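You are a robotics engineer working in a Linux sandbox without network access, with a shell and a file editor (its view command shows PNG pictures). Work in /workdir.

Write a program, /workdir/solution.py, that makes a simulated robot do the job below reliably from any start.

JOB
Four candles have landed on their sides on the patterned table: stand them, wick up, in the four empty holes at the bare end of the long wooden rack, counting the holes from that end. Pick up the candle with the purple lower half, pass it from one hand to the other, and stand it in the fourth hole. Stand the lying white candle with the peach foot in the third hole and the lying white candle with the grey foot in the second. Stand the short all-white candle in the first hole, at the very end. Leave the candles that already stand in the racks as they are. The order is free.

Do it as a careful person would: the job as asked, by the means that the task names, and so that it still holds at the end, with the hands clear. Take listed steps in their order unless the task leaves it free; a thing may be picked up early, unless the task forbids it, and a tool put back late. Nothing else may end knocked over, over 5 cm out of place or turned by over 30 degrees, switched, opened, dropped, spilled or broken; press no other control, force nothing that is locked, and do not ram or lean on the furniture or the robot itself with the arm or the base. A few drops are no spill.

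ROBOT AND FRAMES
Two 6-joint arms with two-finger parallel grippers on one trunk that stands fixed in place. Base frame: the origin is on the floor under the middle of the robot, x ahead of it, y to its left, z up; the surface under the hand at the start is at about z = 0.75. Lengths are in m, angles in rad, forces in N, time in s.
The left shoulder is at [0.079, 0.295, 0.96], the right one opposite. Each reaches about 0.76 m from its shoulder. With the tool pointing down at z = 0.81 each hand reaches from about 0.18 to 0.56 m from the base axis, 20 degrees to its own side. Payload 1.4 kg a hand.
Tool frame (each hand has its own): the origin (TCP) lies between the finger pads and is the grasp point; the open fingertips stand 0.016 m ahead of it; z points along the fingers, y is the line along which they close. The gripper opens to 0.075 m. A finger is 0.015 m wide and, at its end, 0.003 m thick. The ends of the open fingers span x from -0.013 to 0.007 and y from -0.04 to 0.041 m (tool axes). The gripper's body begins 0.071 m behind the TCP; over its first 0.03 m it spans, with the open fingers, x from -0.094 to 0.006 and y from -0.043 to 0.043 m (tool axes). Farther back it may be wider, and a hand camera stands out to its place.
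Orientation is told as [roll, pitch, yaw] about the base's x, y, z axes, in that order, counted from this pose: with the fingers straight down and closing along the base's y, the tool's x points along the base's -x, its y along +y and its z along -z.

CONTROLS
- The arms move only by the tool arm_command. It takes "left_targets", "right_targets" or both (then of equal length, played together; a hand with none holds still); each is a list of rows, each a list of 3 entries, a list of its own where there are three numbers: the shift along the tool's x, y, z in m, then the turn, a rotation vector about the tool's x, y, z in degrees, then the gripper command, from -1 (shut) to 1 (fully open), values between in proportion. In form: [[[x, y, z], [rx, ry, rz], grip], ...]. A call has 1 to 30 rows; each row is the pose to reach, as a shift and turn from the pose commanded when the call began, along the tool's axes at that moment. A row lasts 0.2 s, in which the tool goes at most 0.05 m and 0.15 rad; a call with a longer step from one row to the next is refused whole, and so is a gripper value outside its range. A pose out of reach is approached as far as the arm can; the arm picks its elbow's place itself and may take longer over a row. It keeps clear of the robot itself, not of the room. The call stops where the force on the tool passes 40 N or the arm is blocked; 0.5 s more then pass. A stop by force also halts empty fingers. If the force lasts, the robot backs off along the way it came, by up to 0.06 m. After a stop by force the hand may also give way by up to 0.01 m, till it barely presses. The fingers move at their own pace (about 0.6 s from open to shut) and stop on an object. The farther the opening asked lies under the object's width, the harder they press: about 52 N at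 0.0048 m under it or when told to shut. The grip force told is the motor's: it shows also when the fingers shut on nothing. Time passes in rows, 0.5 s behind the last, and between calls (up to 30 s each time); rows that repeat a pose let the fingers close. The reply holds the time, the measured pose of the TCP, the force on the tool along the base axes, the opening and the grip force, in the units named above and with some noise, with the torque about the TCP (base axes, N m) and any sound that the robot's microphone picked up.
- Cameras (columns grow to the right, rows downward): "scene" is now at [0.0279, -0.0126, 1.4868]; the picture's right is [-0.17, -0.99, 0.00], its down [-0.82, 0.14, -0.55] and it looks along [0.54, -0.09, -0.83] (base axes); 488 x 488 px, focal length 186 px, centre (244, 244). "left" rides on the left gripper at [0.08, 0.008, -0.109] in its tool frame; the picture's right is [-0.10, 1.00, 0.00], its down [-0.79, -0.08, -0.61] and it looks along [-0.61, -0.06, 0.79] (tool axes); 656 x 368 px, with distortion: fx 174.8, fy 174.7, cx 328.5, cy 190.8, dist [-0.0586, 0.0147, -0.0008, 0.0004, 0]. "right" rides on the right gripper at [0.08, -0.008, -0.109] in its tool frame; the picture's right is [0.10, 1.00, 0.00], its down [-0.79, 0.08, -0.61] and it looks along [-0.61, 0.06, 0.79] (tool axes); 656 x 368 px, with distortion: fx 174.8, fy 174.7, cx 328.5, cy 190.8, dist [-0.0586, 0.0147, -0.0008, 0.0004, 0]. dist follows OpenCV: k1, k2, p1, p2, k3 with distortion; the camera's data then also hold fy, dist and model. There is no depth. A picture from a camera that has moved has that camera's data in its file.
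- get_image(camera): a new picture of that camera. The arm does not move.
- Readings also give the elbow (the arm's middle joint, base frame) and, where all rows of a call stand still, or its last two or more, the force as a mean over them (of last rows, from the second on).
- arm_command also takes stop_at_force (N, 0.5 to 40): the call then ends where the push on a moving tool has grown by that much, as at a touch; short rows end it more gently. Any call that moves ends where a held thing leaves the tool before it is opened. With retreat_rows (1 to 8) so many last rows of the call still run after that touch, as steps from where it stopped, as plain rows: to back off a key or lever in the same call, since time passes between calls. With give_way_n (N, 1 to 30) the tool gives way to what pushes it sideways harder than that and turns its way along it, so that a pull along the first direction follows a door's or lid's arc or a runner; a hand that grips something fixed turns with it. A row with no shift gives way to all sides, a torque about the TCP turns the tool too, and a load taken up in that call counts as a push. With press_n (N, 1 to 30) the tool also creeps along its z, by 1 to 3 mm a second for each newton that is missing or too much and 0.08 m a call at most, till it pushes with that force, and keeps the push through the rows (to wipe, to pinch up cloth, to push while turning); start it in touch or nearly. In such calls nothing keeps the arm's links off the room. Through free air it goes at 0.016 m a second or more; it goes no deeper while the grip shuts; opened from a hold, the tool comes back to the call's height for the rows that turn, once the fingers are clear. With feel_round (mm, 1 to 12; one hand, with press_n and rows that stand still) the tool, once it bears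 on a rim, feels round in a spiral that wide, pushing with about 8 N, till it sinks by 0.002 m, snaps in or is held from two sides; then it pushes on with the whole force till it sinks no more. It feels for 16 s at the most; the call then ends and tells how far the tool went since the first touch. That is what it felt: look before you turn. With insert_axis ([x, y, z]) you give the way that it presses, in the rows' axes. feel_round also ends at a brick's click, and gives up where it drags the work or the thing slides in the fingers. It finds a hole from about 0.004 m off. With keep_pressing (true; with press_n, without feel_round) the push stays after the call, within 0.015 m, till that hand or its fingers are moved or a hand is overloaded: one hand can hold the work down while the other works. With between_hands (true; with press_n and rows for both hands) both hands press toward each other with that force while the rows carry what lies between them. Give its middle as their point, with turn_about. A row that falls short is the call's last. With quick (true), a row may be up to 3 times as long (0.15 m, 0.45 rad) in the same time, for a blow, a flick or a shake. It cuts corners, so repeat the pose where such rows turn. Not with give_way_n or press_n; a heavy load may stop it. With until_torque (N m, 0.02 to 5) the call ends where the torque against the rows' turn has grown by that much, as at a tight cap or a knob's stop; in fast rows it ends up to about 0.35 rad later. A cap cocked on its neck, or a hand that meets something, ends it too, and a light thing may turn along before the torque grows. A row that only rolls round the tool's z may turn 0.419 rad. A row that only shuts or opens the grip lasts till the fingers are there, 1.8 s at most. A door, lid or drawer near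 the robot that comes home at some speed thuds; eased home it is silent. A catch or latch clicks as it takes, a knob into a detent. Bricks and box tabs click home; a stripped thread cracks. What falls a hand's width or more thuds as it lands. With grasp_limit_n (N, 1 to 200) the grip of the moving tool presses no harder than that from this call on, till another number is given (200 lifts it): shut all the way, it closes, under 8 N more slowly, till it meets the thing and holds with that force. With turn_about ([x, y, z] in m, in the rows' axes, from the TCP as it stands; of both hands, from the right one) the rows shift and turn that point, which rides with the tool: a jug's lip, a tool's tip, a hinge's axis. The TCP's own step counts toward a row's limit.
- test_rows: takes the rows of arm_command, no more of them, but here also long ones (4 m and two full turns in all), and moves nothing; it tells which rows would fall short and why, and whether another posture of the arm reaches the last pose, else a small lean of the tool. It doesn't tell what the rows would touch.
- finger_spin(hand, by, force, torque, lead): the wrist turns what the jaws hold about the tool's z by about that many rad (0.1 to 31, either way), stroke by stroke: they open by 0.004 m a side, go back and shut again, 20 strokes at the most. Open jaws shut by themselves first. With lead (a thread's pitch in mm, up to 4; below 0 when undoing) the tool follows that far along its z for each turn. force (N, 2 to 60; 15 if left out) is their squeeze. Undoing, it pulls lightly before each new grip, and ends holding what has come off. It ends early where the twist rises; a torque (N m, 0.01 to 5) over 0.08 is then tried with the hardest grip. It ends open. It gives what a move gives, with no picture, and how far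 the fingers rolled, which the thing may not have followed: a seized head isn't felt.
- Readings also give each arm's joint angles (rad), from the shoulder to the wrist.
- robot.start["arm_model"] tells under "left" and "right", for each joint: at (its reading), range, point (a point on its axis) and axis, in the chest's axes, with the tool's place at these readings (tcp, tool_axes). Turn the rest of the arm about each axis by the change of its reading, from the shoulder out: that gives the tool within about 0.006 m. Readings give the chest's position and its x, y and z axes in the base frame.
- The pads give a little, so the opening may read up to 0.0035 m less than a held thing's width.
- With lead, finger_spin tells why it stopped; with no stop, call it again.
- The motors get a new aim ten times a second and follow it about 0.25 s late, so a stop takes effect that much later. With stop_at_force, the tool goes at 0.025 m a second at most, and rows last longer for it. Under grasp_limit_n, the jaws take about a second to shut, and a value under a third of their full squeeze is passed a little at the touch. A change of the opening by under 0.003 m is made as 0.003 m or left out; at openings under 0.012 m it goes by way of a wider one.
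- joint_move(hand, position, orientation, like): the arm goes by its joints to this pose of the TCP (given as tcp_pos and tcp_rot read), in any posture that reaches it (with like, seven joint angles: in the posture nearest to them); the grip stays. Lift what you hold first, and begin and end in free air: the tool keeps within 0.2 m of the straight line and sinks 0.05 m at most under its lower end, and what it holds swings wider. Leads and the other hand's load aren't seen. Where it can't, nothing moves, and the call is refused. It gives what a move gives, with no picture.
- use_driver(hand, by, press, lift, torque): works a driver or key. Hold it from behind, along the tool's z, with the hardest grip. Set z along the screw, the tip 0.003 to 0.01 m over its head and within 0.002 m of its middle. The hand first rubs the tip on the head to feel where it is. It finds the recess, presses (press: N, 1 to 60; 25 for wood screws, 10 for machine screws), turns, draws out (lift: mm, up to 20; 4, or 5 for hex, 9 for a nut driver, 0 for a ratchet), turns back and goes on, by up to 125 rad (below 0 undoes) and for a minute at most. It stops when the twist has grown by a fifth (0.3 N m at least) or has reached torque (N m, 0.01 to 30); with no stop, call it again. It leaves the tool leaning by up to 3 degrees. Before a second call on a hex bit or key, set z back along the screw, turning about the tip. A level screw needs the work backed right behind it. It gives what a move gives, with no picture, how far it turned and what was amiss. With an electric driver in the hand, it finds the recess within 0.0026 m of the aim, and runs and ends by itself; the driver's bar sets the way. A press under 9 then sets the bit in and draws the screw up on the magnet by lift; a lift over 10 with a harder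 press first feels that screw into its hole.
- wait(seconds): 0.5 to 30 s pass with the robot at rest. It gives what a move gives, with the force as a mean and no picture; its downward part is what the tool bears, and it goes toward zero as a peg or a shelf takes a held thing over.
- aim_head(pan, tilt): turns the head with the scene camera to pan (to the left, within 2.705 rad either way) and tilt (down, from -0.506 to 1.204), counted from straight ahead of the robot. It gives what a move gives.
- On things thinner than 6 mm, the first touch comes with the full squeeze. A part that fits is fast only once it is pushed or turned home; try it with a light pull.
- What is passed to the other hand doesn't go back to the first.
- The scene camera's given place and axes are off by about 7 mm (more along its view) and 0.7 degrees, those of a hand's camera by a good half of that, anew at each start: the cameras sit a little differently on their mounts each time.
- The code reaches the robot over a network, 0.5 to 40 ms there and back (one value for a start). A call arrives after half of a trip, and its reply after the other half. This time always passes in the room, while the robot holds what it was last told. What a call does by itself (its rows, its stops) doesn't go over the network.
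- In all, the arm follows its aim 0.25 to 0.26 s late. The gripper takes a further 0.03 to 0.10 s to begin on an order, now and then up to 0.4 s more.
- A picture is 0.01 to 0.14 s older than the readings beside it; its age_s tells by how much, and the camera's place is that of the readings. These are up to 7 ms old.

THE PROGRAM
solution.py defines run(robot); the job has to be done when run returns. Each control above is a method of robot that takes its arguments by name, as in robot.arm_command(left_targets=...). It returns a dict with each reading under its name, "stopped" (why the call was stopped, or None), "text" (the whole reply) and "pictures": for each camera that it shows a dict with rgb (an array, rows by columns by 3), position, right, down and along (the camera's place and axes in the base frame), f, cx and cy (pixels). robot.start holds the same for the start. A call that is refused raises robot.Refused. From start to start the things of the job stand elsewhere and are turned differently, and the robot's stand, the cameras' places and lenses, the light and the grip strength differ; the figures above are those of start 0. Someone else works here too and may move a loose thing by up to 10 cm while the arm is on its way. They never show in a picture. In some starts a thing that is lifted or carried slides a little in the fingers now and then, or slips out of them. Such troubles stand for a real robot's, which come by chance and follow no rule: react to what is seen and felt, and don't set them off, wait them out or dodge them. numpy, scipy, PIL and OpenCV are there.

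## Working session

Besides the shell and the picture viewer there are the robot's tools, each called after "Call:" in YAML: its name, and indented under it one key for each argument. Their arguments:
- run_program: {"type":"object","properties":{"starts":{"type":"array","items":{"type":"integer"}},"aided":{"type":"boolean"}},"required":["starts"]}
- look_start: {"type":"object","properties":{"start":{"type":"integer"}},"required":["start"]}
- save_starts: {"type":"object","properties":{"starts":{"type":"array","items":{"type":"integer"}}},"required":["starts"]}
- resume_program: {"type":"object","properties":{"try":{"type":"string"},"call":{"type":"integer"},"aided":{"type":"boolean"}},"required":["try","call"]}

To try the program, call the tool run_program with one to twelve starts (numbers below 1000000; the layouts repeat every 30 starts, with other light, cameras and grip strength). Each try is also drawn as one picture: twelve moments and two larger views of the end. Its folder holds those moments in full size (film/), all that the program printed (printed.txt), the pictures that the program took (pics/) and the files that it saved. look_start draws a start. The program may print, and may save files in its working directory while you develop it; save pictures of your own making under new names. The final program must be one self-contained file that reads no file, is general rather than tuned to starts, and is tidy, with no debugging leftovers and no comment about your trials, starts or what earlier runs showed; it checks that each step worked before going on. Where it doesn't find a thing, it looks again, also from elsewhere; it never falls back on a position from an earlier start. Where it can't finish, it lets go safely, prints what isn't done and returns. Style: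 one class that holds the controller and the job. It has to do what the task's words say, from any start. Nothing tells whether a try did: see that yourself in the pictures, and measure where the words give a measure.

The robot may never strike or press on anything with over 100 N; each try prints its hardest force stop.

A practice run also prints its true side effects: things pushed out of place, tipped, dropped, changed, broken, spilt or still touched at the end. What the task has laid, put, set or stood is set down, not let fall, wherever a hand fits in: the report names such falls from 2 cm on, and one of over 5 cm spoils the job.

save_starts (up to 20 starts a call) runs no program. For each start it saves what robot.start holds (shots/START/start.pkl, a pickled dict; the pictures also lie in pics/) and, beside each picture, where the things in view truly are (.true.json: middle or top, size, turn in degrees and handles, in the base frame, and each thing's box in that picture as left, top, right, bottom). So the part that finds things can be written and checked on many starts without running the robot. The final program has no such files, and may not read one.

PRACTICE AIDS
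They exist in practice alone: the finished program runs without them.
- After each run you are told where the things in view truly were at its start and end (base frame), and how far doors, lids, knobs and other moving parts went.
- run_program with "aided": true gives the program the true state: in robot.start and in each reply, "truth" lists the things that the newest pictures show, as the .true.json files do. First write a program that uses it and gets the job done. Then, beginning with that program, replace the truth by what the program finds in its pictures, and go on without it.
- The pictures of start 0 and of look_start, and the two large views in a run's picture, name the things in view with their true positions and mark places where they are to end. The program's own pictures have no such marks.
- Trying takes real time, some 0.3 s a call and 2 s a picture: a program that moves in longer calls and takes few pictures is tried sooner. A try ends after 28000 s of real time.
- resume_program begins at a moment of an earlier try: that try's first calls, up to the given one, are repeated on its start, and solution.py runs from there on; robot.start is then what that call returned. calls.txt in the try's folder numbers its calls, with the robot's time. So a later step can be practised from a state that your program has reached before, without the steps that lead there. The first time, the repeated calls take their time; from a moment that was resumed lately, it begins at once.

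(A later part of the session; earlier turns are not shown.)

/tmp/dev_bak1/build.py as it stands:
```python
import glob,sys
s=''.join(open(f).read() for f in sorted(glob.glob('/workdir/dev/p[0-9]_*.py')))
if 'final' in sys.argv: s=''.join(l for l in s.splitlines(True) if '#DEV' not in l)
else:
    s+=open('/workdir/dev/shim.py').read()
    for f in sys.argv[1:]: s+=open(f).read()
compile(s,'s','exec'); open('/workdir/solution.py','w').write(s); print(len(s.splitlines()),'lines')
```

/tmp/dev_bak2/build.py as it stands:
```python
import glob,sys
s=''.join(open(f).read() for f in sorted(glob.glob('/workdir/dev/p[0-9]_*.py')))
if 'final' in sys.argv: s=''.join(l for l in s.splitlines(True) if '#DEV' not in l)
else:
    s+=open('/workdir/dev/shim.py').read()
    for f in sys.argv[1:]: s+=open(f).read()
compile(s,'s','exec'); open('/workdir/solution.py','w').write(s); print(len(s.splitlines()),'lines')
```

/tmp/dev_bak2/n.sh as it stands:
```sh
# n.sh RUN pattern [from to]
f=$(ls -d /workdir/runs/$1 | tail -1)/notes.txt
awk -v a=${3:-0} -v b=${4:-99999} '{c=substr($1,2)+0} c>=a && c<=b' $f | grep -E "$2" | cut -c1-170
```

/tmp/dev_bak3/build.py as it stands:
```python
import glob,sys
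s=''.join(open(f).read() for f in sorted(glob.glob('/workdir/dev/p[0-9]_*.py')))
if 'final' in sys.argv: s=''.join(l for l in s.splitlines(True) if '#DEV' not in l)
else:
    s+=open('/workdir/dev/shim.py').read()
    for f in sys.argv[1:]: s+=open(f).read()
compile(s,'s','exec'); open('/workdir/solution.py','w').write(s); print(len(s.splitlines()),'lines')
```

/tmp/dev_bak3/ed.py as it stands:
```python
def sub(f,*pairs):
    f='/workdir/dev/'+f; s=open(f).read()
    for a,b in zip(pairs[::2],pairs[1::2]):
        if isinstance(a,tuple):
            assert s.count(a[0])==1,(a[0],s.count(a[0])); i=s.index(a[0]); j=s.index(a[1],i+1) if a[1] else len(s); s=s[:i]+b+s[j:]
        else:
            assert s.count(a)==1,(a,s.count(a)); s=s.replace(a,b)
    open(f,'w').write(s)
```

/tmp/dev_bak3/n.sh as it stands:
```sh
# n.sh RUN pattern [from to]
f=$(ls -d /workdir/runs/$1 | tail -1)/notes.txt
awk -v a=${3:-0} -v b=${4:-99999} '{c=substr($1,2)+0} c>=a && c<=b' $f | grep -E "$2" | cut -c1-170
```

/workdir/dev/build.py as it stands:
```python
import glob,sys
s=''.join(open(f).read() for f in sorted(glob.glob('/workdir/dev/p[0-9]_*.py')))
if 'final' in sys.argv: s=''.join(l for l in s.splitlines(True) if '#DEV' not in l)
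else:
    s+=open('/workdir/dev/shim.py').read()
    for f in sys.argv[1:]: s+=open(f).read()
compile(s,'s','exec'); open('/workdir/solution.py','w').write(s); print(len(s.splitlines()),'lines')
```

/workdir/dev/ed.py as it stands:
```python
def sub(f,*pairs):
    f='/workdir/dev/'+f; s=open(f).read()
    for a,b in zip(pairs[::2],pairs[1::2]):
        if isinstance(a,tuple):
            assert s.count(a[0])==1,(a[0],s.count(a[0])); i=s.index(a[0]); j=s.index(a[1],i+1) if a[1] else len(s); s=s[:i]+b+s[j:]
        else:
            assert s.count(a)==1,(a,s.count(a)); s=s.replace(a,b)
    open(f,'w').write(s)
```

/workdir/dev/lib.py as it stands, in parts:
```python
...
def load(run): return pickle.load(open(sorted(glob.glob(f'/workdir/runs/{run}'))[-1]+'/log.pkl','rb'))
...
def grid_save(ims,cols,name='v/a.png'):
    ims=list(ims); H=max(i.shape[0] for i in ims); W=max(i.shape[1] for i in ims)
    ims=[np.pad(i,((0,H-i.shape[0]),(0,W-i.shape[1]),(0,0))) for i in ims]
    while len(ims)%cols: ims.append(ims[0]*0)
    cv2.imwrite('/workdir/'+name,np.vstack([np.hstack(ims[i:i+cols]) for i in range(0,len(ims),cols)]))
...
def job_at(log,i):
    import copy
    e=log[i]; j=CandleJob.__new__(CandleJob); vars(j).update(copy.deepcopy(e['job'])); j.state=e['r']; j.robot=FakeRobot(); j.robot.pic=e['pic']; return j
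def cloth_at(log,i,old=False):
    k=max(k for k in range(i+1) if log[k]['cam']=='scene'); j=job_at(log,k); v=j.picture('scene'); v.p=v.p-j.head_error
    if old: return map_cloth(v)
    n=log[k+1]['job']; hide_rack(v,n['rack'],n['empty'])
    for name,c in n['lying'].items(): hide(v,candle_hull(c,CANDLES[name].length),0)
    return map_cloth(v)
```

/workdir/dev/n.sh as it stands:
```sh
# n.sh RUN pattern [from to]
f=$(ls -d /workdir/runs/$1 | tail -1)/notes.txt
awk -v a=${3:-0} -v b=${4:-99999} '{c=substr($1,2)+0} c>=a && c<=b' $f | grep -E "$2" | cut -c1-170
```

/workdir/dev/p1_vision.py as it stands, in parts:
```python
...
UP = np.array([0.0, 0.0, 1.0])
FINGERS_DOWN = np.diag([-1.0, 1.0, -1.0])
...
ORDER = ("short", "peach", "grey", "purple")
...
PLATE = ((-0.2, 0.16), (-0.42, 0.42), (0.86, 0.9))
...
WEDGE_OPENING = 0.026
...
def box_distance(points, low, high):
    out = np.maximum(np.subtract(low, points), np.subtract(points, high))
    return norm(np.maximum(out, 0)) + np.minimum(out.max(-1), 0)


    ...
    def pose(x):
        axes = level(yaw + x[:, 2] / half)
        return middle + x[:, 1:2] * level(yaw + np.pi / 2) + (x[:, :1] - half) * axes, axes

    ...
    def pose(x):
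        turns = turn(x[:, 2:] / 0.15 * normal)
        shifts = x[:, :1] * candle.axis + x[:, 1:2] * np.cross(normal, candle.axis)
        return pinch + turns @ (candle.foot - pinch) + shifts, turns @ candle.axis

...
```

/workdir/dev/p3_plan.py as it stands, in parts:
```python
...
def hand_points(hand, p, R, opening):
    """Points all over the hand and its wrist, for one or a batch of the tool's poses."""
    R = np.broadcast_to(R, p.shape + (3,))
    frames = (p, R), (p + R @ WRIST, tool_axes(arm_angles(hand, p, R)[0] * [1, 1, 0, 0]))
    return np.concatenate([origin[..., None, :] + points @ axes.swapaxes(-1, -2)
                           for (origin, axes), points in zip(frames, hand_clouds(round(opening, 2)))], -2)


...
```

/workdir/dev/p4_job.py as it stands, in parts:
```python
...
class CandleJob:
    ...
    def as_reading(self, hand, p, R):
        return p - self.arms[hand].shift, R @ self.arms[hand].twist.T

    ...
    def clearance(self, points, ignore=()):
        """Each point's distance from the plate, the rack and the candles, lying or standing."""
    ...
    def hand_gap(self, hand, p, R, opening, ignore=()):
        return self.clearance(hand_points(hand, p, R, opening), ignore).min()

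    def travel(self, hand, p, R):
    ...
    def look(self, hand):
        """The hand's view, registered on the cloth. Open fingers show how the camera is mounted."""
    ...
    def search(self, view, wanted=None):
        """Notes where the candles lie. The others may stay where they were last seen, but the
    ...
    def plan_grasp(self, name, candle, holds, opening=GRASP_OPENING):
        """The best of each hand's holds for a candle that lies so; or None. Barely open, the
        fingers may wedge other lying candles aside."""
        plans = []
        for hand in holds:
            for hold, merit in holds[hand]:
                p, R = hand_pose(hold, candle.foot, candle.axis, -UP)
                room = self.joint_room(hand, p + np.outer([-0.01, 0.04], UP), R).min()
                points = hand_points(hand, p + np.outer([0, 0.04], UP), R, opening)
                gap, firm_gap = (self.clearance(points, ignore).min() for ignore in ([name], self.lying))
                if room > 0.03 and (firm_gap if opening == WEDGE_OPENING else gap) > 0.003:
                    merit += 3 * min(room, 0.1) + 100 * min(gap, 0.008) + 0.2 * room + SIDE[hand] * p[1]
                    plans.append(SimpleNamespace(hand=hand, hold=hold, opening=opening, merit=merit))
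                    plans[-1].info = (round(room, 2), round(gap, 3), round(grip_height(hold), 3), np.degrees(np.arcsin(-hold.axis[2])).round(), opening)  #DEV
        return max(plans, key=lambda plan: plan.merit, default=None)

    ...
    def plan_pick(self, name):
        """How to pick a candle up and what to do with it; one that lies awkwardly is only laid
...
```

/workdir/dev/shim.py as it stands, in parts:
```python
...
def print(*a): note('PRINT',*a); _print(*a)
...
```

```bash
cd /workdir/dev; bash n.sh 021_start47 'PRINT|plan |lay ' ; cat > /tmp/t.py <<'E'
exec(open('/workdir/dev/lib.py').read())
log=load('021_start39'); C=pickle.load(open('/workdir/runs/021_start39/moves.pkl','rb'))
for i in range(122,142):
    n,kw,r=C[i]
    if n=='arm_command': print(i+1,list(kw)[0],len(kw[list(kw)[0]]),np.array(kw[list(kw)[0]][-1][0]),r['right_tcp_pos'],r['right_contact_force'],r['right_ft_torque'],r['right_grip_width'])
j=job_at(log,53); j.cloth=cloth_at(log,53); v=j.look('right'); p,R=j.pose('right'); P=hand_points('right',p,R,0.05); g=j.clearance(P,['purple']); k=np.argsort(g)[:4]; print(p,g[k],P[k],(P[k]-p)@R, P[:,2].min())
for i in (52,53,56,57): print(i,[ (t['name'],t['centre']) for t in log[i]['truth'] if 'lilac' in t['name']])
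grid_save([log[i]['pic']['rgb'][...,::-1] for i in (52,53,56,57)],2)
E
python /tmp/t.py;  bash n.sh 021_start39 'look|grasped' 120 142
```

```text
c7 p1 plan short left stand (0.170 0.007 0.068 24.000 0.050)
c9 p2 plan short left stand (0.100 0.008 0.071 18.000 0.050)
c44 p17 plan peach left stand (0.520 0.003 0.071 18.000 0.050)
c46 p18 plan peach left lay_down (0.810 0.019 0.086 0.000 0.050)
c53 p20 lay [0.211 0.042 0.761] -22.918
c61 p22 plan peach right stand (0.460 0.008 0.089 21.000 0.050)
c63 p23 plan peach right stand (0.470 0.009 0.086 21.000 0.050)
c99 p38 plan grey left stand (0.470 0.008 0.083 15.000 0.050)
c101 p39 plan grey left stand (0.420 0.008 0.074 18.000 0.050)
c142 p57 plan purple right pass_over (0.930 0.009 0.033 -6.000 0.050)
c144 p58 plan purple right pass_over (0.910 0.010 0.033 -6.000 0.050)
123 right_targets 7 [ 0.054 -0.002  0.093] [0.3071, -0.1402, 0.8113] [0.3, -0.4, 3.9] [-0.01, 0.1, 0.02] 0.0498
125 right_targets 4 [ 0.017 -0.002  0.028] [0.2955, -0.1435, 0.7788] [0.1, -1.6, 2.7] [-0.05, 0.11, 0.06] 0.0498
126 right_targets 5 [0.    0.002 0.014] [0.2955, -0.1434, 0.7778] [0.5, -0.3, 2.2] [-0.03, 0.06, 0.04] 0.0498
127 right_targets 2 [0. 0. 0.] [0.2957, -0.1438, 0.7777] [1.1, 0.7, 3.3] [-0.06, 0.01, 0.05] 0.0206
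129 right_targets 2 [0. 0. 0.] [0.2958, -0.144, 0.7777] [-0.7, 0.3, 1.7] [-0.08, 0.02, 0.04] 0.0397
130 right_targets 5 [-0.002  0.001 -0.04 ] [0.2827, -0.1468, 0.8103] [0.8, -1.0, -2.7] [0.01, -0.02, 0.07] 0.0397
131 right_targets 19 [-0.051 -0.298 -0.203] [0.2484, -0.4458, 1.0186] [1.9, 0.2, 2.3] [-0.02, 0.04, -0.04] 0.0746
133 right_targets 17 [-0.071  0.315  0.119] [0.3501, -0.1392, 0.9053] [-5.7, -3.8, -2.0] [0.07, 0.05, 0.05] 0.0746
135 right_targets 7 [ 0.057 -0.01   0.082] [0.301, -0.1415, 0.8234] [-0.2, 0.6, 3.9] [-0.04, 0.09, 0.0] 0.0496
137 right_targets 5 [0.016 0.003 0.04 ] [0.2972, -0.1368, 0.7786] [-3.0, -2.7, 1.6] [0.07, -0.01, -0.01] 0.0496
138 right_targets 5 [ 0.003 -0.001  0.012] [0.2958, -0.1377, 0.7762] [0.4, -1.0, 0.7] [-0.06, 0.05, 0.04] 0.0496
139 right_targets 2 [0. 0. 0.] [0.2964, -0.1372, 0.7761] [-0.3, -1.3, 1.0] [-0.02, -0.04, -0.01] 0.0205
141 right_targets 5 [-0.012  0.001 -0.038] [0.2889, -0.1418, 0.8085] [-0.3, 0.4, -3.7] [0.01, -0.01, 0.0] 0.0205
142 right_targets 16 [-0.027  0.111 -0.039] [0.3128, -0.0313, 0.8608] [-2.6, -3.7, 3.2] [-0.09, 0.01, -0.01] 0.0205
[ 0.296 -0.15   0.775] [0.005 0.005 0.017 0.019] [[ 0.165 -0.171  0.878]
 [ 0.165 -0.127  0.878]
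 [ 0.177 -0.145  0.881]
 [ 0.173 -0.171  0.847]] [[ 0.1   -0.022 -0.133]
 [ 0.1    0.022 -0.133]
 [ 0.088  0.004 -0.133]
 [ 0.1   -0.022 -0.101]] 0.7583078319106703
52 [('lilac dipped candle', [0.383, -0.15, 0.761])]
53 [('lilac dipped candle', [0.384, -0.152, 0.761])]
56 [('lilac dipped candle', [0.383, -0.143, 0.761])]
57 [('lilac dipped candle', [0.382, -0.142, 0.761])]
c122 p51 look right 0.963 [0.4 -4.2 -0.2] [0.2 3.0 -4.3]
c124 p52 look right 0.948 [0.2 -6.5 -2.7] [0.8 3.0 -4.9]
c128 p53 look right 0.935 [0.5 -6.4 -2.4] [0.8 2.9 -5.1]
c128 p53 grasped [32.2 0.0 6.2] [-0.966 -0.000 0.259] planned [33.4 0.0 -2.7] lag 0.015 0.021 0.014 0.000
c134 p55 look right 0.962 [0.5 -4.5 -0.2] [0.2 2.9 -4.3]
c136 p56 look right 0.946 [0.4 -6.3 -3.0] [0.8 3.0 -5.0]
c140 p57 look right 0.940 [0.5 -6.1 -2.4] [0.7 2.8 -5.1]
c140 p57 grasped [33.5 -0.0 4.2] [-0.967 -0.000 0.256] planned [33.4 0.0 -2.7] lag 0.025 0.021 0.013 0.000
```

View /workdir/v/a.png

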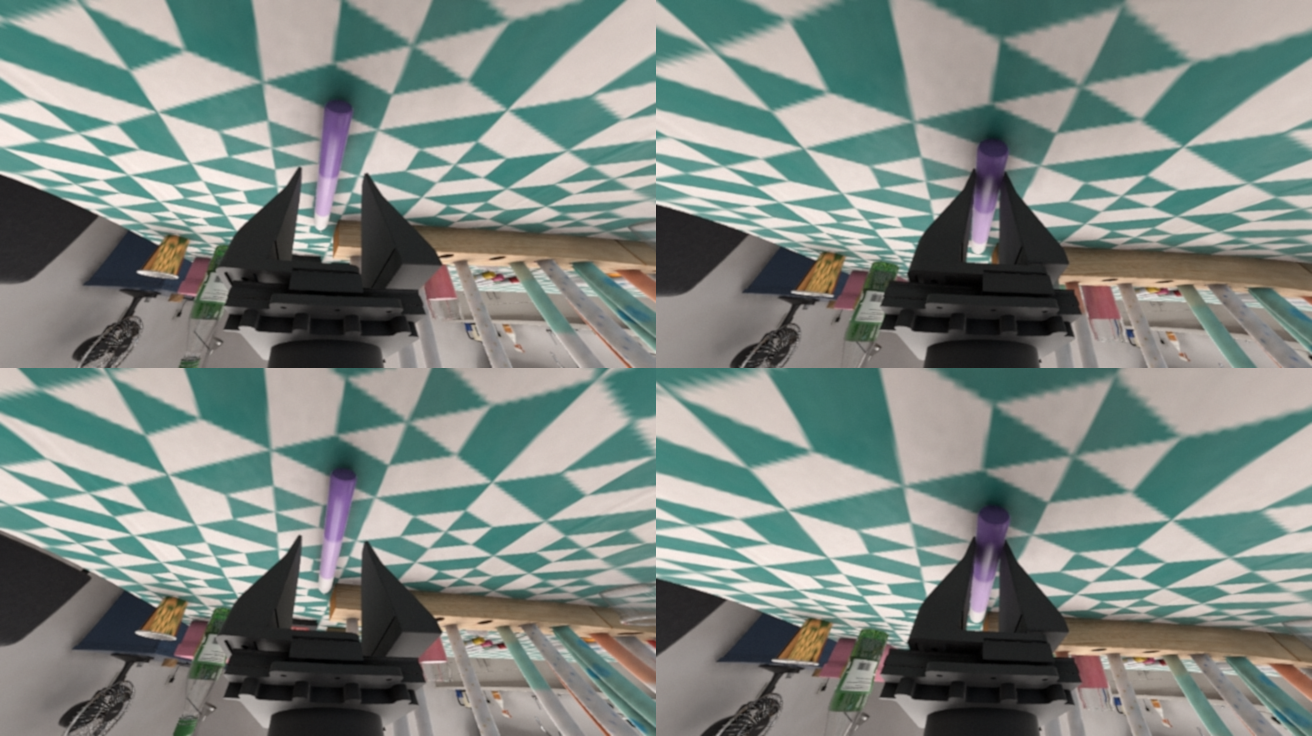

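```bash
cd /workdir/dev; cat > /tmp/t.py <<'E'
exec(open('/workdir/dev/lib.py').read())
C=pickle.load(open('/workdir/runs/021_start39/moves.pkl','rb'))
print(C[137][2]['text'][:300]); print(C[137][2]['text'][-300:])
# plate gap by reading at every grasp
rows=[]
for d in sorted(glob.glob('/workdir/runs/0[12]*')):
    try: C=pickle.load(open(d+'/moves.pkl','rb'))
    except Exception: continue
    for i,(n,kw,r) in enumerate(C):
        if n!='arm_command': continue
        h=list(kw)[0].split('_')[0]
        p=np.array(r[h+'_tcp_pos']); R=Rotation.from_euler('xyz',r[h+'_tcp_rot']).as_matrix()@FINGERS_DOWN
        P=hand_points(h,p,R,0.05); g=box_distance(P,*np.transpose(PLATE)); k=np.argmin(g)
        if g[k]<0.008 and kw[h+'_targets'][0][2]==-1 and C[i-1][2].get(h+'_grip_width',0)>0.024: rows.append((round(g[k]*1000,1),d[-11:],i+1,h,P[k].round(3),p.round(3)))
for r in sorted(rows,key=lambda r:r[0])[:25]: print(*r)
E
python /tmp/t.py; cd ../runs; grep -H ' grasped ' 01[5-9]*/notes.txt 02*/notes.txt | awk '{ if ($(NF-1)>0.009) print $1,$(NF-3),$(NF-1)}'
```

```text
time_s: 188.8
left_tcp_pos: [0.2522, 0.4454, 0.9994]
left_tcp_rot: [0.0, 0.012, 0.059]
left_contact_force: [-2.0, -1.0, -1.5]
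left_ft_torque: [0.07, 0.01, 0.01]
left_grip_width: 0.0749
left_finger_force: 0.0
left_joint angles: [-0.557, 0.037, 0.0, 1.714, 1.401, 1.576, -0.497]
left_elbow: [0.0851, 0.
s far as the arm can: row 2 (row 2: the arm would meet the robot's body; short by 0.003 m and 0.0 rad)
right joints allow a turn about the tool's z of: [1.396, -2.793]
chest position: [-0.0, -0.0001, 0.96]
chest axes: [[1.0, 0.0, 0.0], [0.0, 1.0, 0.0], [0.0, 0.0, 1.0]]
head pan, tilt: [0.002, 0.721]
-1.8 021_start39 127 right [ 0.158 -0.157  0.873] [ 0.296 -0.144  0.778]
-0.2 /017_start9 127 right [ 0.16  -0.156  0.872] [ 0.297 -0.142  0.776]
-0.0 021_start39 139 right [ 0.16  -0.157  0.872] [ 0.296 -0.137  0.776]
0.9 020_start32 33 right [ 0.161 -0.22   0.871] [ 0.299 -0.237  0.777]
1.3 /013_start2 174 right [ 0.161 -0.178  0.872] [ 0.298 -0.195  0.776]
1.4 /015_start6 123 right [ 0.161 -0.166  0.872] [ 0.295 -0.142  0.772]
3.9 /016_start4 181 right [ 0.164 -0.126  0.872] [ 0.295 -0.142  0.769]
5.1 021_start36 117 right [ 0.165 -0.124  0.87 ] [ 0.298 -0.14   0.769]
6.1 /015_start5 165 right [ 0.166 -0.214  0.866] [ 0.301 -0.196  0.768]
6.3 /017_start5 126 right [ 0.166 -0.214  0.868] [ 0.3   -0.196  0.768]
6.4 /015_start4 167 right [ 0.166 -0.127  0.872] [ 0.298 -0.141  0.769]
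6.4 021_start38 142 right [ 0.166 -0.128  0.867] [ 0.3   -0.148  0.767]
7.4 /012_start7 105 right [ 0.167 -0.169  0.868] [ 0.3   -0.147  0.767]
017_start9/notes.txt:c128 0.012 0.011
020_start32/notes.txt:c17 0.005 0.012
020_start32/notes.txt:c34 0.013 0.013
021_start39/notes.txt:c128 0.015 0.014
021_start39/notes.txt:c140 0.025 0.013
```

```bash
cd /workdir/dev; cat > t_p.py <<'E'
exec(open('/workdir/dev/lib.py').read())
for d in sorted(glob.glob('/workdir/runs/'+sys.argv[1])):
    log=load(os.path.basename(d)); o=[]; t0=time.process_time()
    for i,e in enumerate(log):
        if 'grasp' in e['tag'] and 'look_down_on' in log[i-1]['tag']:
            j=job_at(log,i); name=[n for n in ORDER if n not in j.standing][0]; p=j.plan_pick(name)
            o.append(f'{name[:2]} {p.hand[0]} {p.action.__name__[:2]} {p.info[1]*1000:.0f} {p.info[2]*1000:.0f} {p.info[3]:.0f}' if p else name+' NONE')
    print(d[-2:],' | '.join(o),round((time.process_time()-t0)/len(o),2))
E
python t_p.py '021*'; cat > e.py <<'E'
from ed import sub
sub('p4_job.py',
'''        return self.clearance(hand_points(hand, p, R, opening), ignore).min()
''','''        """The hand's least clearance. The robot keeps it off the plate by its readings."""
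        true, as_read = (hand_points(hand, *pose, opening) for pose in ((p, R), self.as_reading(hand, p, R)))
        return min(self.clearance(true, ignore).min(), box_distance(as_read, *np.transpose(PLATE)).min())
''',
'''                points = hand_points(hand, p + np.outer([0, 0.04], UP), R, opening)
                gap, firm_gap = (self.clearance(points, ignore).min() for ignore in ([name], self.lying))
''','''                way_down = hand, p + np.outer([0, 0.04], UP), R, opening
                gap = self.hand_gap(*way_down, ignore=[name])
                firm_gap = self.hand_gap(*way_down, ignore=self.lying) if opening == WEDGE_OPENING else gap
''','''(firm_gap if opening == WEDGE_OPENING else gap) > 0.003''','firm_gap > 0.003')
E
python e.py; python t_p.py '021*'; cd ../runs; python - <<'E'
import pickle,glob,re
for d in sorted(glob.glob('018*')+glob.glob('02*')):
    C=pickle.load(open(d+'/moves.pkl','rb'))
    for i,(n,kw,r) in enumerate(C):
        m=re.search(r'far as the arm can.*',r['text'])
        if m: print(d,i+1,list(kw)[0],len(list(kw.values())[0]),m.group(0)[18:150])
E
```

```text
36 sh r st 9 65 24 | pe l st 8 80 15 | gr l st 8 80 15 | pu r pa 11 33 -15 0.08
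37 sh r st 9 65 24 | sh r st 8 68 24 | pe l st 8 80 15 | gr r st 8 83 15 | pu r pa 6 33 -9 0.07
38 sh r st 9 65 24 | sh r st 3 59 24 | pe l st 8 80 15 | gr l st 8 74 18 | pu r pa 28 33 -15 0.08
39 sh r st 9 65 24 | pe l st 8 80 15 | gr l st 7 83 15 | pu r pa 11 33 -15 | pu r pa 9 33 -15 0.06
40 sh r st 9 65 24 | pe l st 10 80 15 | gr r st 8 80 15 | pu r pa 68 33 -15 0.07
41 sh r st 8 68 24 | pe l st 6 83 15 | gr l st 7 83 15 | pu r pa 27 33 -15 0.07
42 sh r st 9 65 24 | pe l st 4 77 18 | pe l st 14 98 24 | gr r st 6 74 18 | pu r pa 15 33 -15 0.08
43 sh r st 9 65 24 | pe l st 8 80 15 | gr r st 10 86 12 | pu r pa 16 33 -15 0.07
44 sh r st 9 65 24 | pe l st 8 80 15 | gr r st 9 71 18 | gr l st 24 95 24 | pu r pa 33 33 -15 0.07
45 sh r st 7 68 24 | sh r st 23 89 24 | pe l st 7 74 18 | gr l st 8 74 18 | pu r pa 20 33 -15 0.07
46 sh l st 7 68 24 | pe l st 4 80 15 | gr l st 8 83 15 | pu r pa 15 33 -15 0.07
47 sh l st 8 71 18 | pe l la 19 86 0 | pe r st 9 86 21 | gr l st 8 74 18 | pu r pa 10 33 -6 0.1
36 sh r st 9 65 24 | pe l st 8 80 15 | gr l st 8 80 15 | pu r pa 8 33 -15 0.06
37 sh r st 9 65 24 | sh r st 8 68 24 | pe l st 8 80 15 | gr r st 8 83 15 | pu r pa 6 33 -9 0.06
38 sh r st 9 65 24 | sh r st 3 59 24 | pe l st 8 80 15 | gr l st 8 74 18 | pu r pa 10 33 -15 0.06
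39 sh r st 9 65 24 | pe l st 8 80 15 | gr l st 7 83 15 | pu r pa 9 33 -12 | pu r pa 9 33 -12 0.04
40 sh r st 9 65 24 | pe l st 10 80 15 | gr r st 8 80 15 | pu r pa 54 33 -15 0.06
41 sh r st 8 68 24 | pe l st 6 83 15 | gr l st 7 83 15 | pu r pa 17 33 -15 0.06
42 sh r st 9 65 24 | pe l st 4 77 18 | pe l st 14 98 24 | gr r st 6 74 18 | pu r pa 11 33 -15 0.06
43 sh r st 9 65 24 | pe l st 8 80 15 | gr r st 10 86 12 | pu r pa 13 33 -15 0.06
44 sh r st 9 65 24 | pe l st 8 80 15 | gr r st 9 71 18 | gr l st 24 95 24 | pu r pa 13 33 -15 0.05
45 sh r st 7 68 24 | sh r st 23 89 24 | pe l st 7 74 18 | gr l st 8 74 18 | pu r pa 15 33 -15 0.06
46 sh l st 7 68 24 | pe l st 4 80 15 | gr l st 8 83 15 | pu r pa 15 33 -15 0.06
47 sh l st 8 71 18 | pe l la 19 86 0 | pe r st 9 86 21 | gr l st 8 74 18 | pu r pa 10 33 -6 0.08
020_start32 32 right_targets 5 : row 3 (row 3: the arm would meet the robot's body; short by 0.005 m and 0.0 rad)
021_start39 126 right_targets 5 : row 2 (row 2: the arm would meet the robot's body; short by 0.005 m and 0.0 rad)
021_start39 138 right_targets 5 : row 2 (row 2: the arm would meet the robot's body; short by 0.003 m and 0.0 rad)
021_start45 13 right_targets 4 : row 4 (row 4: joint 4 at its end (1 is at the shoulder); short by 0.012 m and 0.0 rad)
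```

```bash
cd /workdir; cp -r dev /tmp/dev_bak4; python dev/build.py dev/scramble.py
```

```text
1539 lines
```

Call:
run_program:
  starts: [48,49,66,67,70,72,76,77]
  aided: true

```text
start 48: the program ran to its end; ended at 338 s after 241 calls; force stops 0; side effects: none; picture: runs/022_start48/film.png
truly, at the start (base frame, m): lilac dipped candle middle [0.383, -0.15, 0.761], turned 90.0 degrees; third free rack hole top [0.482, 0.068, 0.773], turned 90.0 degrees; drying block middle [1.554, -1.066, 0.823], turned -130.0 degrees; peach dipped candle middle [0.349, 0.167, 0.761], turned 90.0 degrees; fourth free rack hole top [0.512, 0.018, 0.773], turned 90.0 degrees; grey dipped candle middle [0.349, 0.067, 0.761], turned 90.0 degrees; fifth free rack hole top [0.482, -0.032, 0.773], turned 90.0 degrees; short candle middle [0.357, -0.05, 0.761], turned 90.0 degrees; last free rack hole top [0.512, -0.082, 0.773], turned 90.0 degrees; gold dot candle middle [0.512, 0.118, 0.886], turned -150.0 degrees; mint dipped candle middle [0.499, 0.231, 0.875], turned 161.0 degrees; dotted candle middle [0.475, 0.267, 0.875], turned 159.0 degrees; end drying rack middle [0.498, 0.15, 0.773], turned 90.0 degrees; copper painted candle middle [0.497, 0.297, 0.876], turned 160.0 degrees; cloud pattern candle middle [0.472, 0.339, 0.875], turned 157.0 degrees; spotted candle middle [0.498, 0.364, 0.878], turned 159.0 degrees
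truly, at the end (base frame, m): lilac dipped candle middle [0.481, 0.069, 0.886], turned -124.0 degrees; third free rack hole top [0.481, 0.068, 0.773], turned 90.0 degrees; drying block middle [1.554, -1.066, 0.823], turned -130.0 degrees; peach dipped candle middle [0.511, 0.019, 0.886], turned 89.0 degrees; fourth free rack hole top [0.511, 0.018, 0.773], turned 90.0 degrees; grey dipped candle middle [0.48, -0.031, 0.886], turned 87.0 degrees; fifth free rack hole top [0.48, -0.032, 0.773], turned 90.0 degrees; short candle middle [0.51, -0.082, 0.86], turned 111.0 degrees; last free rack hole top [0.51, -0.082, 0.773], turned 90.0 degrees; paint brush middle [0.402, 0.516, 0.809], turned -43.0 degrees; paint brush middle [0.397, 0.528, 0.804], turned -45.0 degrees; ribbed glass middle [0.315, 0.597, 0.806], turned 90.0 degrees; mobile phone middle [0.185, 0.468, 0.754], turned 92.0 degrees; fir sprig candle middle [0.495, 0.453, 0.879], turned 156.0 degrees; lavender candle middle [0.484, 0.544, 0.875], turned 154.0 degrees; plastic pot middle [0.394, 0.377, 0.775], turned 90.0 degrees
scrambled peach [0.29 0.22] -47
scrambled purple [ 0.42 -0.2 ] 78
Setback: the right arm stopped short: stopped in row 5 (right hand): the held thing left the tool; the commanded pose is now the measured one

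start 49: the program ran to its end; ended at 477 s after 289 calls; force stops 0; side effects: none; picture: runs/022_start49/film.png
truly, at the start (base frame, m): lilac dipped candle middle [0.383, -0.15, 0.761], turned 90.0 degrees; third free rack hole top [0.482, 0.068, 0.773], turned 90.0 degrees; drying block middle [1.672, -1.05, 0.823], turned 57.0 degrees; peach dipped candle middle [0.349, 0.167, 0.761], turned 90.0 degrees; fourth free rack hole top [0.512, 0.018, 0.773], turned 90.0 degrees; grey dipped candle middle [0.349, 0.067, 0.761], turned 90.0 degrees; fifth free rack hole top [0.482, -0.032, 0.773], turned 90.0 degrees; short candle middle [0.357, -0.05, 0.761], turned 90.0 degrees; last free rack hole top [0.512, -0.082, 0.773], turned 90.0 degrees; dotted candle middle [0.475, 0.267, 0.875], turned 159.0 degrees; mint dipped candle middle [0.499, 0.231, 0.875], turned 161.0 degrees; gold dot candle middle [0.512, 0.118, 0.886], turned -150.0 degrees; copper painted candle middle [0.497, 0.297, 0.876], turned 160.0 degrees; cloud pattern candle middle [0.472, 0.339, 0.875], turned 157.0 degrees; end drying rack middle [0.498, 0.15, 0.773], turned 90.0 degrees; spotted candle middle [0.498, 0.364, 0.878], turned 159.0 degrees
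truly, at the end (base frame, m): lilac dipped candle middle [0.258, -0.317, 0.761], turned -34.0 degrees; third free rack hole top [0.482, 0.068, 0.773], turned 90.0 degrees; drying block middle [1.672, -1.05, 0.823], turned 57.0 degrees; peach dipped candle middle [0.513, 0.018, 0.886], turned 90.0 degrees; fourth free rack hole top [0.512, 0.018, 0.773], turned 90.0 degrees; grey dipped candle middle [0.483, -0.032, 0.886], turned 89.0 degrees; fifth free rack hole top [0.482, -0.032, 0.773], turned 90.0 degrees; short candle middle [0.513, -0.082, 0.86], turned 114.0 degrees; last free rack hole top [0.512, -0.082, 0.773], turned 90.0 degrees; mobile phone middle [0.185, 0.468, 0.754], turned 92.0 degrees; ribbed glass middle [0.315, 0.597, 0.806], turned 90.0 degrees; plastic pot middle [0.394, 0.377, 0.775], turned 90.0 degrees; cloud pattern candle middle [0.472, 0.339, 0.875], turned 157.0 degrees; fir sprig candle middle [0.495, 0.453, 0.879], turned 156.0 degrees; lavender candle middle [0.484, 0.544, 0.875], turned 154.0 degrees; spotted candle middle [0.498, 0.364, 0.878], turned 159.0 degrees
scrambled short [ 0.27 -0.06] 44
prep the candle isn't where it was
scrambled purple [ 0.26 -0.32] 56
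Setback: the fingers missed the candle
Setback: the fingers missed the candle
Setback: the fingers missed the candle
Setback: the fingers missed the candle
Setback: the fingers missed the candle
Setback: the fingers missed the candle
Setback: the fingers missed the candle
Setback: the fingers missed the candle
Setback: the fingers missed the candle
Setback: the fingers missed the candle
Not done: the purple candle doesn't stand in hole 4.

start 66: the program ran to its end; ended at 315 s after 210 calls; force stops 0; side effects: none; picture: runs/022_start66/film.png
truly, at the start (base frame, m): lilac dipped candle middle [0.383, -0.15, 0.761], turned 90.0 degrees; third free rack hole top [0.482, 0.068, 0.773], turned 90.0 degrees; drying block middle [1.648, -1.051, 0.823], turned -176.0 degrees; peach dipped candle middle [0.349, 0.167, 0.761], turned 90.0 degrees; fourth free rack hole top [0.512, 0.018, 0.773], turned 90.0 degrees; grey dipped candle middle [0.349, 0.067, 0.761], turned 90.0 degrees; fifth free rack hole top [0.482, -0.032, 0.773], turned 90.0 degrees; short candle middle [0.357, -0.05, 0.761], turned 90.0 degrees; last free rack hole top [0.512, -0.082, 0.773], turned 90.0 degrees; gold dot candle middle [0.512, 0.118, 0.886], turned -150.0 degrees; mint dipped candle middle [0.499, 0.231, 0.875], turned 161.0 degrees; dotted candle middle [0.475, 0.267, 0.875], turned 159.0 degrees; end drying rack middle [0.498, 0.15, 0.773], turned 90.0 degrees; copper painted candle middle [0.497, 0.297, 0.876], turned 160.0 degrees; cloud pattern candle middle [0.472, 0.339, 0.875], turned 157.0 degrees; spotted candle middle [0.498, 0.364, 0.878], turned 159.0 degrees
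truly, at the end (base frame, m): lilac dipped candle middle [0.483, 0.069, 0.886], turned -155.0 degrees; third free rack hole top [0.482, 0.068, 0.773], turned 90.0 degrees; drying block middle [1.648, -1.051, 0.823], turned -176.0 degrees; peach dipped candle middle [0.512, 0.019, 0.886], turned 66.0 degrees; fourth free rack hole top [0.512, 0.018, 0.773], turned 90.0 degrees; grey dipped candle middle [0.483, -0.031, 0.886], turned 86.0 degrees; fifth free rack hole top [0.482, -0.032, 0.773], turned 90.0 degrees; short candle middle [0.513, -0.081, 0.86], turned 114.0 degrees; last free rack hole top [0.512, -0.082, 0.773], turned 90.0 degrees; paint brush middle [0.402, 0.516, 0.809], turned -43.0 degrees; paint brush middle [0.397, 0.528, 0.804], turned -45.0 degrees; ribbed glass middle [0.315, 0.597, 0.806], turned 90.0 degrees; mobile phone middle [0.185, 0.468, 0.754], turned 92.0 degrees; lavender candle middle [0.484, 0.544, 0.875], turned 154.0 degrees; fir sprig candle middle [0.495, 0.453, 0.879], turned 156.0 degrees; holly candle middle [0.505, 0.509, 0.876], turned 156.0 degrees
scrambled peach [0.26 0.24] 84
scrambled purple [ 0.29 -0.16] -58

start 67: the program ran to its end; ended at 305 s after 210 calls; force stops 0; side effects: none; picture: runs/022_start67/film.png
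truly, at the start (base frame, m): lilac dipped candle middle [0.383, -0.15, 0.761], turned 90.0 degrees; third free rack hole top [0.482, 0.068, 0.773], turned 90.0 degrees; drying block middle [1.676, -1.034, 0.823], turned 90.0 degrees; peach dipped candle middle [0.349, 0.167, 0.761], turned 90.0 degrees; fourth free rack hole top [0.512, 0.018, 0.773], turned 90.0 degrees; grey dipped candle middle [0.349, 0.067, 0.761], turned 90.0 degrees; fifth free rack hole top [0.482, -0.032, 0.773], turned 90.0 degrees; short candle middle [0.357, -0.05, 0.761], turned 90.0 degrees; last free rack hole top [0.512, -0.082, 0.773], turned 90.0 degrees; dotted candle middle [0.475, 0.267, 0.875], turned 159.0 degrees; gold dot candle middle [0.512, 0.118, 0.886], turned -150.0 degrees; mint dipped candle middle [0.499, 0.231, 0.875], turned 161.0 degrees; copper painted candle middle [0.497, 0.297, 0.876], turned 160.0 degrees; cloud pattern candle middle [0.472, 0.339, 0.875], turned 157.0 degrees; end drying rack middle [0.498, 0.15, 0.773], turned 90.0 degrees; spotted candle middle [0.498, 0.364, 0.878], turned 159.0 degrees
truly, at the end (base frame, m): lilac dipped candle middle [0.483, 0.068, 0.886], turned -160.0 degrees; third free rack hole top [0.483, 0.068, 0.773], turned 90.0 degrees; drying block middle [1.676, -1.034, 0.823], turned 90.0 degrees; peach dipped candle middle [0.513, 0.018, 0.886], turned 83.0 degrees; fourth free rack hole top [0.513, 0.018, 0.773], turned 90.0 degrees; grey dipped candle middle [0.483, -0.033, 0.886], turned 98.0 degrees; fifth free rack hole top [0.483, -0.032, 0.773], turned 90.0 degrees; short candle middle [0.513, -0.081, 0.86], turned 116.0 degrees; last free rack hole top [0.513, -0.082, 0.773], turned 90.0 degrees; paint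 brush middle [0.402, 0.516, 0.809], turned -43.0 degrees; mobile phone middle [0.185, 0.468, 0.754], turned 92.0 degrees; ribbed glass middle [0.315, 0.597, 0.806], turned 90.0 degrees; fir sprig candle middle [0.495, 0.453, 0.879], turned 156.0 degrees; plastic pot middle [0.394, 0.377, 0.775], turned 90.0 degrees; cloud pattern candle middle [0.472, 0.338, 0.875], turned 157.0 degrees; lavender candle middle [0.484, 0.544, 0.875], turned 154.0 degrees
scrambled grey [0.27 0.06] -36
scrambled purple [ 0.33 -0.22] 69

start 70: the program ran to its end; ended at 312 s after 210 calls; force stops 0; side effects: none; picture: runs/022_start70/film.png
truly, at the start (base frame, m): lilac dipped candle middle [0.433, -0.2, 0.761], turned 90.0 degrees; third free rack hole top [0.532, 0.018, 0.773], turned 90.0 degrees; drying block middle [1.723, -1.1, 0.823], turned -9.0 degrees; peach dipped candle middle [0.399, 0.117, 0.761], turned 90.0 degrees; fourth free rack hole top [0.562, -0.032, 0.773], turned 90.0 degrees; grey dipped candle middle [0.399, 0.017, 0.761], turned 90.0 degrees; fifth free rack hole top [0.532, -0.082, 0.773], turned 90.0 degrees; short candle middle [0.407, -0.1, 0.761], turned 90.0 degrees; last free rack hole top [0.562, -0.132, 0.773], turned 90.0 degrees; dotted candle middle [0.525, 0.217, 0.875], turned 159.0 degrees; mint dipped candle middle [0.549, 0.181, 0.875], turned 161.0 degrees; gold dot candle middle [0.562, 0.068, 0.886], turned -150.0 degrees; copper painted candle middle [0.547, 0.247, 0.876], turned 160.0 degrees; cloud pattern candle middle [0.522, 0.289, 0.875], turned 157.0 degrees; end drying rack middle [0.548, 0.1, 0.773], turned 90.0 degrees; plastic pot middle [0.444, 0.327, 0.775], turned 90.0 degrees
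truly, at the end (base frame, m): lilac dipped candle middle [0.535, 0.018, 0.886], turned -179.0 degrees; third free rack hole top [0.534, 0.018, 0.773], turned 90.0 degrees; drying block middle [1.723, -1.1, 0.823], turned -9.0 degrees; peach dipped candle middle [0.565, -0.031, 0.886], turned 87.0 degrees; fourth free rack hole top [0.564, -0.031, 0.773], turned 90.0 degrees; grey dipped candle middle [0.535, -0.081, 0.886], turned 113.0 degrees; fifth free rack hole top [0.534, -0.081, 0.773], turned 90.0 degrees; short candle middle [0.565, -0.131, 0.86], turned 113.0 degrees; last free rack hole top [0.565, -0.131, 0.773], turned 90.0 degrees; mobile phone middle [0.235, 0.418, 0.754], turned 92.0 degrees; ribbed glass middle [0.365, 0.547, 0.806], turned 90.0 degrees; paint brush middle [0.452, 0.466, 0.809], turned -43.0 degrees; paint brush middle [0.447, 0.478, 0.804], turned -45.0 degrees; paint brush middle [0.442, 0.579, 0.821], turned -10.0 degrees; paint brush middle [0.449, 0.574, 0.828], turned -7.0 degrees; paint brush middle [0.457, 0.576, 0.824], turned -4.0 degrees
scrambled peach [0.32 0.17] 74
scrambled purple [ 0.53 -0.23] -38

start 72: the program ran to its end; ended at 307 s after 203 calls; force stops 0; side effects: none; picture: runs/022_start72/film.png
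truly, at the start (base frame, m): lilac dipped candle middle [0.383, -0.2, 0.761], turned 90.0 degrees; third free rack hole top [0.482, 0.018, 0.773], turned 90.0 degrees; drying block middle [1.572, -1.101, 0.823], turned -145.0 degrees; peach dipped candle middle [0.349, 0.117, 0.761], turned 90.0 degrees; fourth free rack hole top [0.512, -0.032, 0.773], turned 90.0 degrees; grey dipped candle middle [0.349, 0.017, 0.761], turned 90.0 degrees; fifth free rack hole top [0.482, -0.082, 0.773], turned 90.0 degrees; short candle middle [0.357, -0.1, 0.761], turned 90.0 degrees; last free rack hole top [0.512, -0.132, 0.773], turned 90.0 degrees; gold dot candle middle [0.512, 0.068, 0.886], turned -150.0 degrees; dotted candle middle [0.475, 0.217, 0.875], turned 159.0 degrees; mint dipped candle middle [0.499, 0.181, 0.875], turned 161.0 degrees; end drying rack middle [0.498, 0.1, 0.773], turned 90.0 degrees; copper painted candle middle [0.497, 0.247, 0.876], turned 160.0 degrees; cloud pattern candle middle [0.472, 0.289, 0.875], turned 157.0 degrees; plastic pot middle [0.394, 0.327, 0.775], turned 90.0 degrees
truly, at the end (base frame, m): lilac dipped candle middle [0.482, 0.018, 0.886], turned 178.0 degrees; third free rack hole top [0.483, 0.018, 0.773], turned 90.0 degrees; drying block middle [1.572, -1.101, 0.823], turned -145.0 degrees; peach dipped candle middle [0.513, -0.032, 0.886], turned 100.0 degrees; fourth free rack hole top [0.513, -0.032, 0.773], turned 90.0 degrees; grey dipped candle middle [0.483, -0.082, 0.886], turned 91.0 degrees; fifth free rack hole top [0.483, -0.082, 0.773], turned 90.0 degrees; short candle middle [0.513, -0.131, 0.86], turned 117.0 degrees; last free rack hole top [0.513, -0.132, 0.773], turned 90.0 degrees; paint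 brush middle [0.402, 0.466, 0.809], turned -43.0 degrees; paint brush middle [0.397, 0.478, 0.804], turned -45.0 degrees; ribbed glass middle [0.315, 0.547, 0.806], turned 90.0 degrees; mobile phone middle [0.185, 0.418, 0.754], turned 92.0 degrees; lavender candle middle [0.484, 0.494, 0.875], turned 154.0 degrees; fir sprig candle middle [0.495, 0.403, 0.879], turned 156.0 degrees; holly candle middle [0.505, 0.459, 0.876], turned 156.0 degrees
scrambled grey [ 0.28 -0.01] -125
scrambled purple [ 0.46 -0.24] -40

start 76: the program ran to its end; ended at 446 s after 269 calls; force stops 0; side effects: none; picture: runs/022_start76/film.png
truly, at the start (base frame, m): lilac dipped candle middle [0.383, -0.1, 0.761], turned 90.0 degrees; third free rack hole top [0.482, 0.119, 0.773], turned 90.0 degrees; drying block middle [1.68, -1.016, 0.823], turned -66.0 degrees; peach dipped candle middle [0.348, 0.218, 0.761], turned 90.0 degrees; fourth free rack hole top [0.512, 0.069, 0.773], turned 90.0 degrees; grey dipped candle middle [0.349, 0.118, 0.761], turned 90.0 degrees; fifth free rack hole top [0.482, 0.019, 0.773], turned 90.0 degrees; short candle middle [0.357, 0.0, 0.761], turned 90.0 degrees; last free rack hole top [0.512, -0.031, 0.773], turned 90.0 degrees; gold dot candle middle [0.512, 0.169, 0.886], turned -150.0 degrees; dotted candle middle [0.475, 0.317, 0.875], turned 159.0 degrees; mint dipped candle middle [0.498, 0.281, 0.875], turned 161.0 degrees; copper painted candle middle [0.497, 0.347, 0.876], turned 160.0 degrees; cloud pattern candle middle [0.472, 0.389, 0.875], turned 157.0 degrees; end drying rack middle [0.498, 0.2, 0.773], turned 90.0 degrees; spotted candle middle [0.498, 0.414, 0.878], turned 159.0 degrees
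truly, at the end (base frame, m): lilac dipped candle middle [0.486, 0.119, 0.886], turned -176.0 degrees; third free rack hole top [0.486, 0.119, 0.773], turned 91.0 degrees; drying block middle [1.68, -1.016, 0.823], turned -66.0 degrees; peach dipped candle middle [0.517, 0.069, 0.886], turned 103.0 degrees; fourth free rack hole top [0.517, 0.069, 0.773], turned 91.0 degrees; grey dipped candle middle [0.488, 0.018, 0.886], turned 154.0 degrees; fifth free rack hole top [0.487, 0.019, 0.773], turned 91.0 degrees; short candle middle [0.519, -0.03, 0.86], turned 117.0 degrees; last free rack hole top [0.518, -0.031, 0.773], turned 91.0 degrees; cloud pattern candle middle [0.472, 0.389, 0.875], turned 158.0 degrees; plastic pot middle [0.394, 0.427, 0.775], turned 90.0 degrees; spotted candle middle [0.497, 0.415, 0.878], turned 160.0 degrees; mobile phone middle [0.185, 0.518, 0.754], turned 92.0 degrees; fir sprig candle middle [0.495, 0.504, 0.879], turned 156.0 degrees; dotted candle middle [0.475, 0.317, 0.875], turned 160.0 degrees; copper painted candle middle [0.497, 0.348, 0.876], turned 161.0 degrees
scrambled grey [0.25 0.06] -151
scrambled purple [ 0.28 -0.07] -35
Setback: the left arm stopped short: stopped in row 3 (left hand): the held thing left the tool; the commanded pose is now the measured one

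start 77: the program ran to its end; ended at 342 s after 207 calls; force stops 0; side effects: none; picture: runs/022_start77/film.png
truly, at the start (base frame, m): lilac dipped candle middle [0.383, -0.1, 0.761], turned 90.0 degrees; third free rack hole top [0.482, 0.119, 0.773], turned 90.0 degrees; drying block middle [1.601, -1.003, 0.823], turned 74.0 degrees; peach dipped candle middle [0.348, 0.218, 0.761], turned 90.0 degrees; fourth free rack hole top [0.512, 0.069, 0.773], turned 90.0 degrees; grey dipped candle middle [0.349, 0.118, 0.761], turned 90.0 degrees; fifth free rack hole top [0.482, 0.019, 0.773], turned 90.0 degrees; short candle middle [0.357, 0.0, 0.761], turned 90.0 degrees; last free rack hole top [0.512, -0.031, 0.773], turned 90.0 degrees; dotted candle middle [0.475, 0.317, 0.875], turned 159.0 degrees; mint dipped candle middle [0.498, 0.281, 0.875], turned 161.0 degrees; gold dot candle middle [0.512, 0.169, 0.886], turned -150.0 degrees; copper painted candle middle [0.497, 0.347, 0.876], turned 160.0 degrees; cloud pattern candle middle [0.472, 0.389, 0.875], turned 157.0 degrees; end drying rack middle [0.498, 0.2, 0.773], turned 90.0 degrees; spotted candle middle [0.498, 0.414, 0.878], turned 159.0 degrees
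truly, at the end (base frame, m): lilac dipped candle middle [0.482, 0.119, 0.886], turned 128.0 degrees; third free rack hole top [0.482, 0.119, 0.773], turned 90.0 degrees; drying block middle [1.601, -1.003, 0.823], turned 74.0 degrees; peach dipped candle middle [0.512, 0.07, 0.886], turned 90.0 degrees; fourth free rack hole top [0.512, 0.069, 0.773], turned 90.0 degrees; grey dipped candle middle [0.482, 0.02, 0.886], turned 89.0 degrees; fifth free rack hole top [0.482, 0.019, 0.773], turned 90.0 degrees; short candle middle [0.512, -0.031, 0.86], turned 94.0 degrees; last free rack hole top [0.512, -0.031, 0.773], turned 90.0 degrees; mobile phone middle [0.185, 0.518, 0.754], turned 92.0 degrees; plastic pot middle [0.394, 0.427, 0.775], turned 90.0 degrees; cloud pattern candle middle [0.472, 0.389, 0.875], turned 157.0 degrees; fir sprig candle middle [0.495, 0.504, 0.879], turned 156.0 degrees; spotted candle middle [0.498, 0.414, 0.878], turned 159.0 degrees; ribbed glass middle [0.315, 0.647, 0.806], turned 90.0 degrees; dotted candle middle [0.475, 0.317, 0.875], turned 159.0 degrees
scrambled peach [0.32 0.29] -70
prep the candle isn't where it was
scrambled purple [ 0.36 -0.1 ] -43
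```

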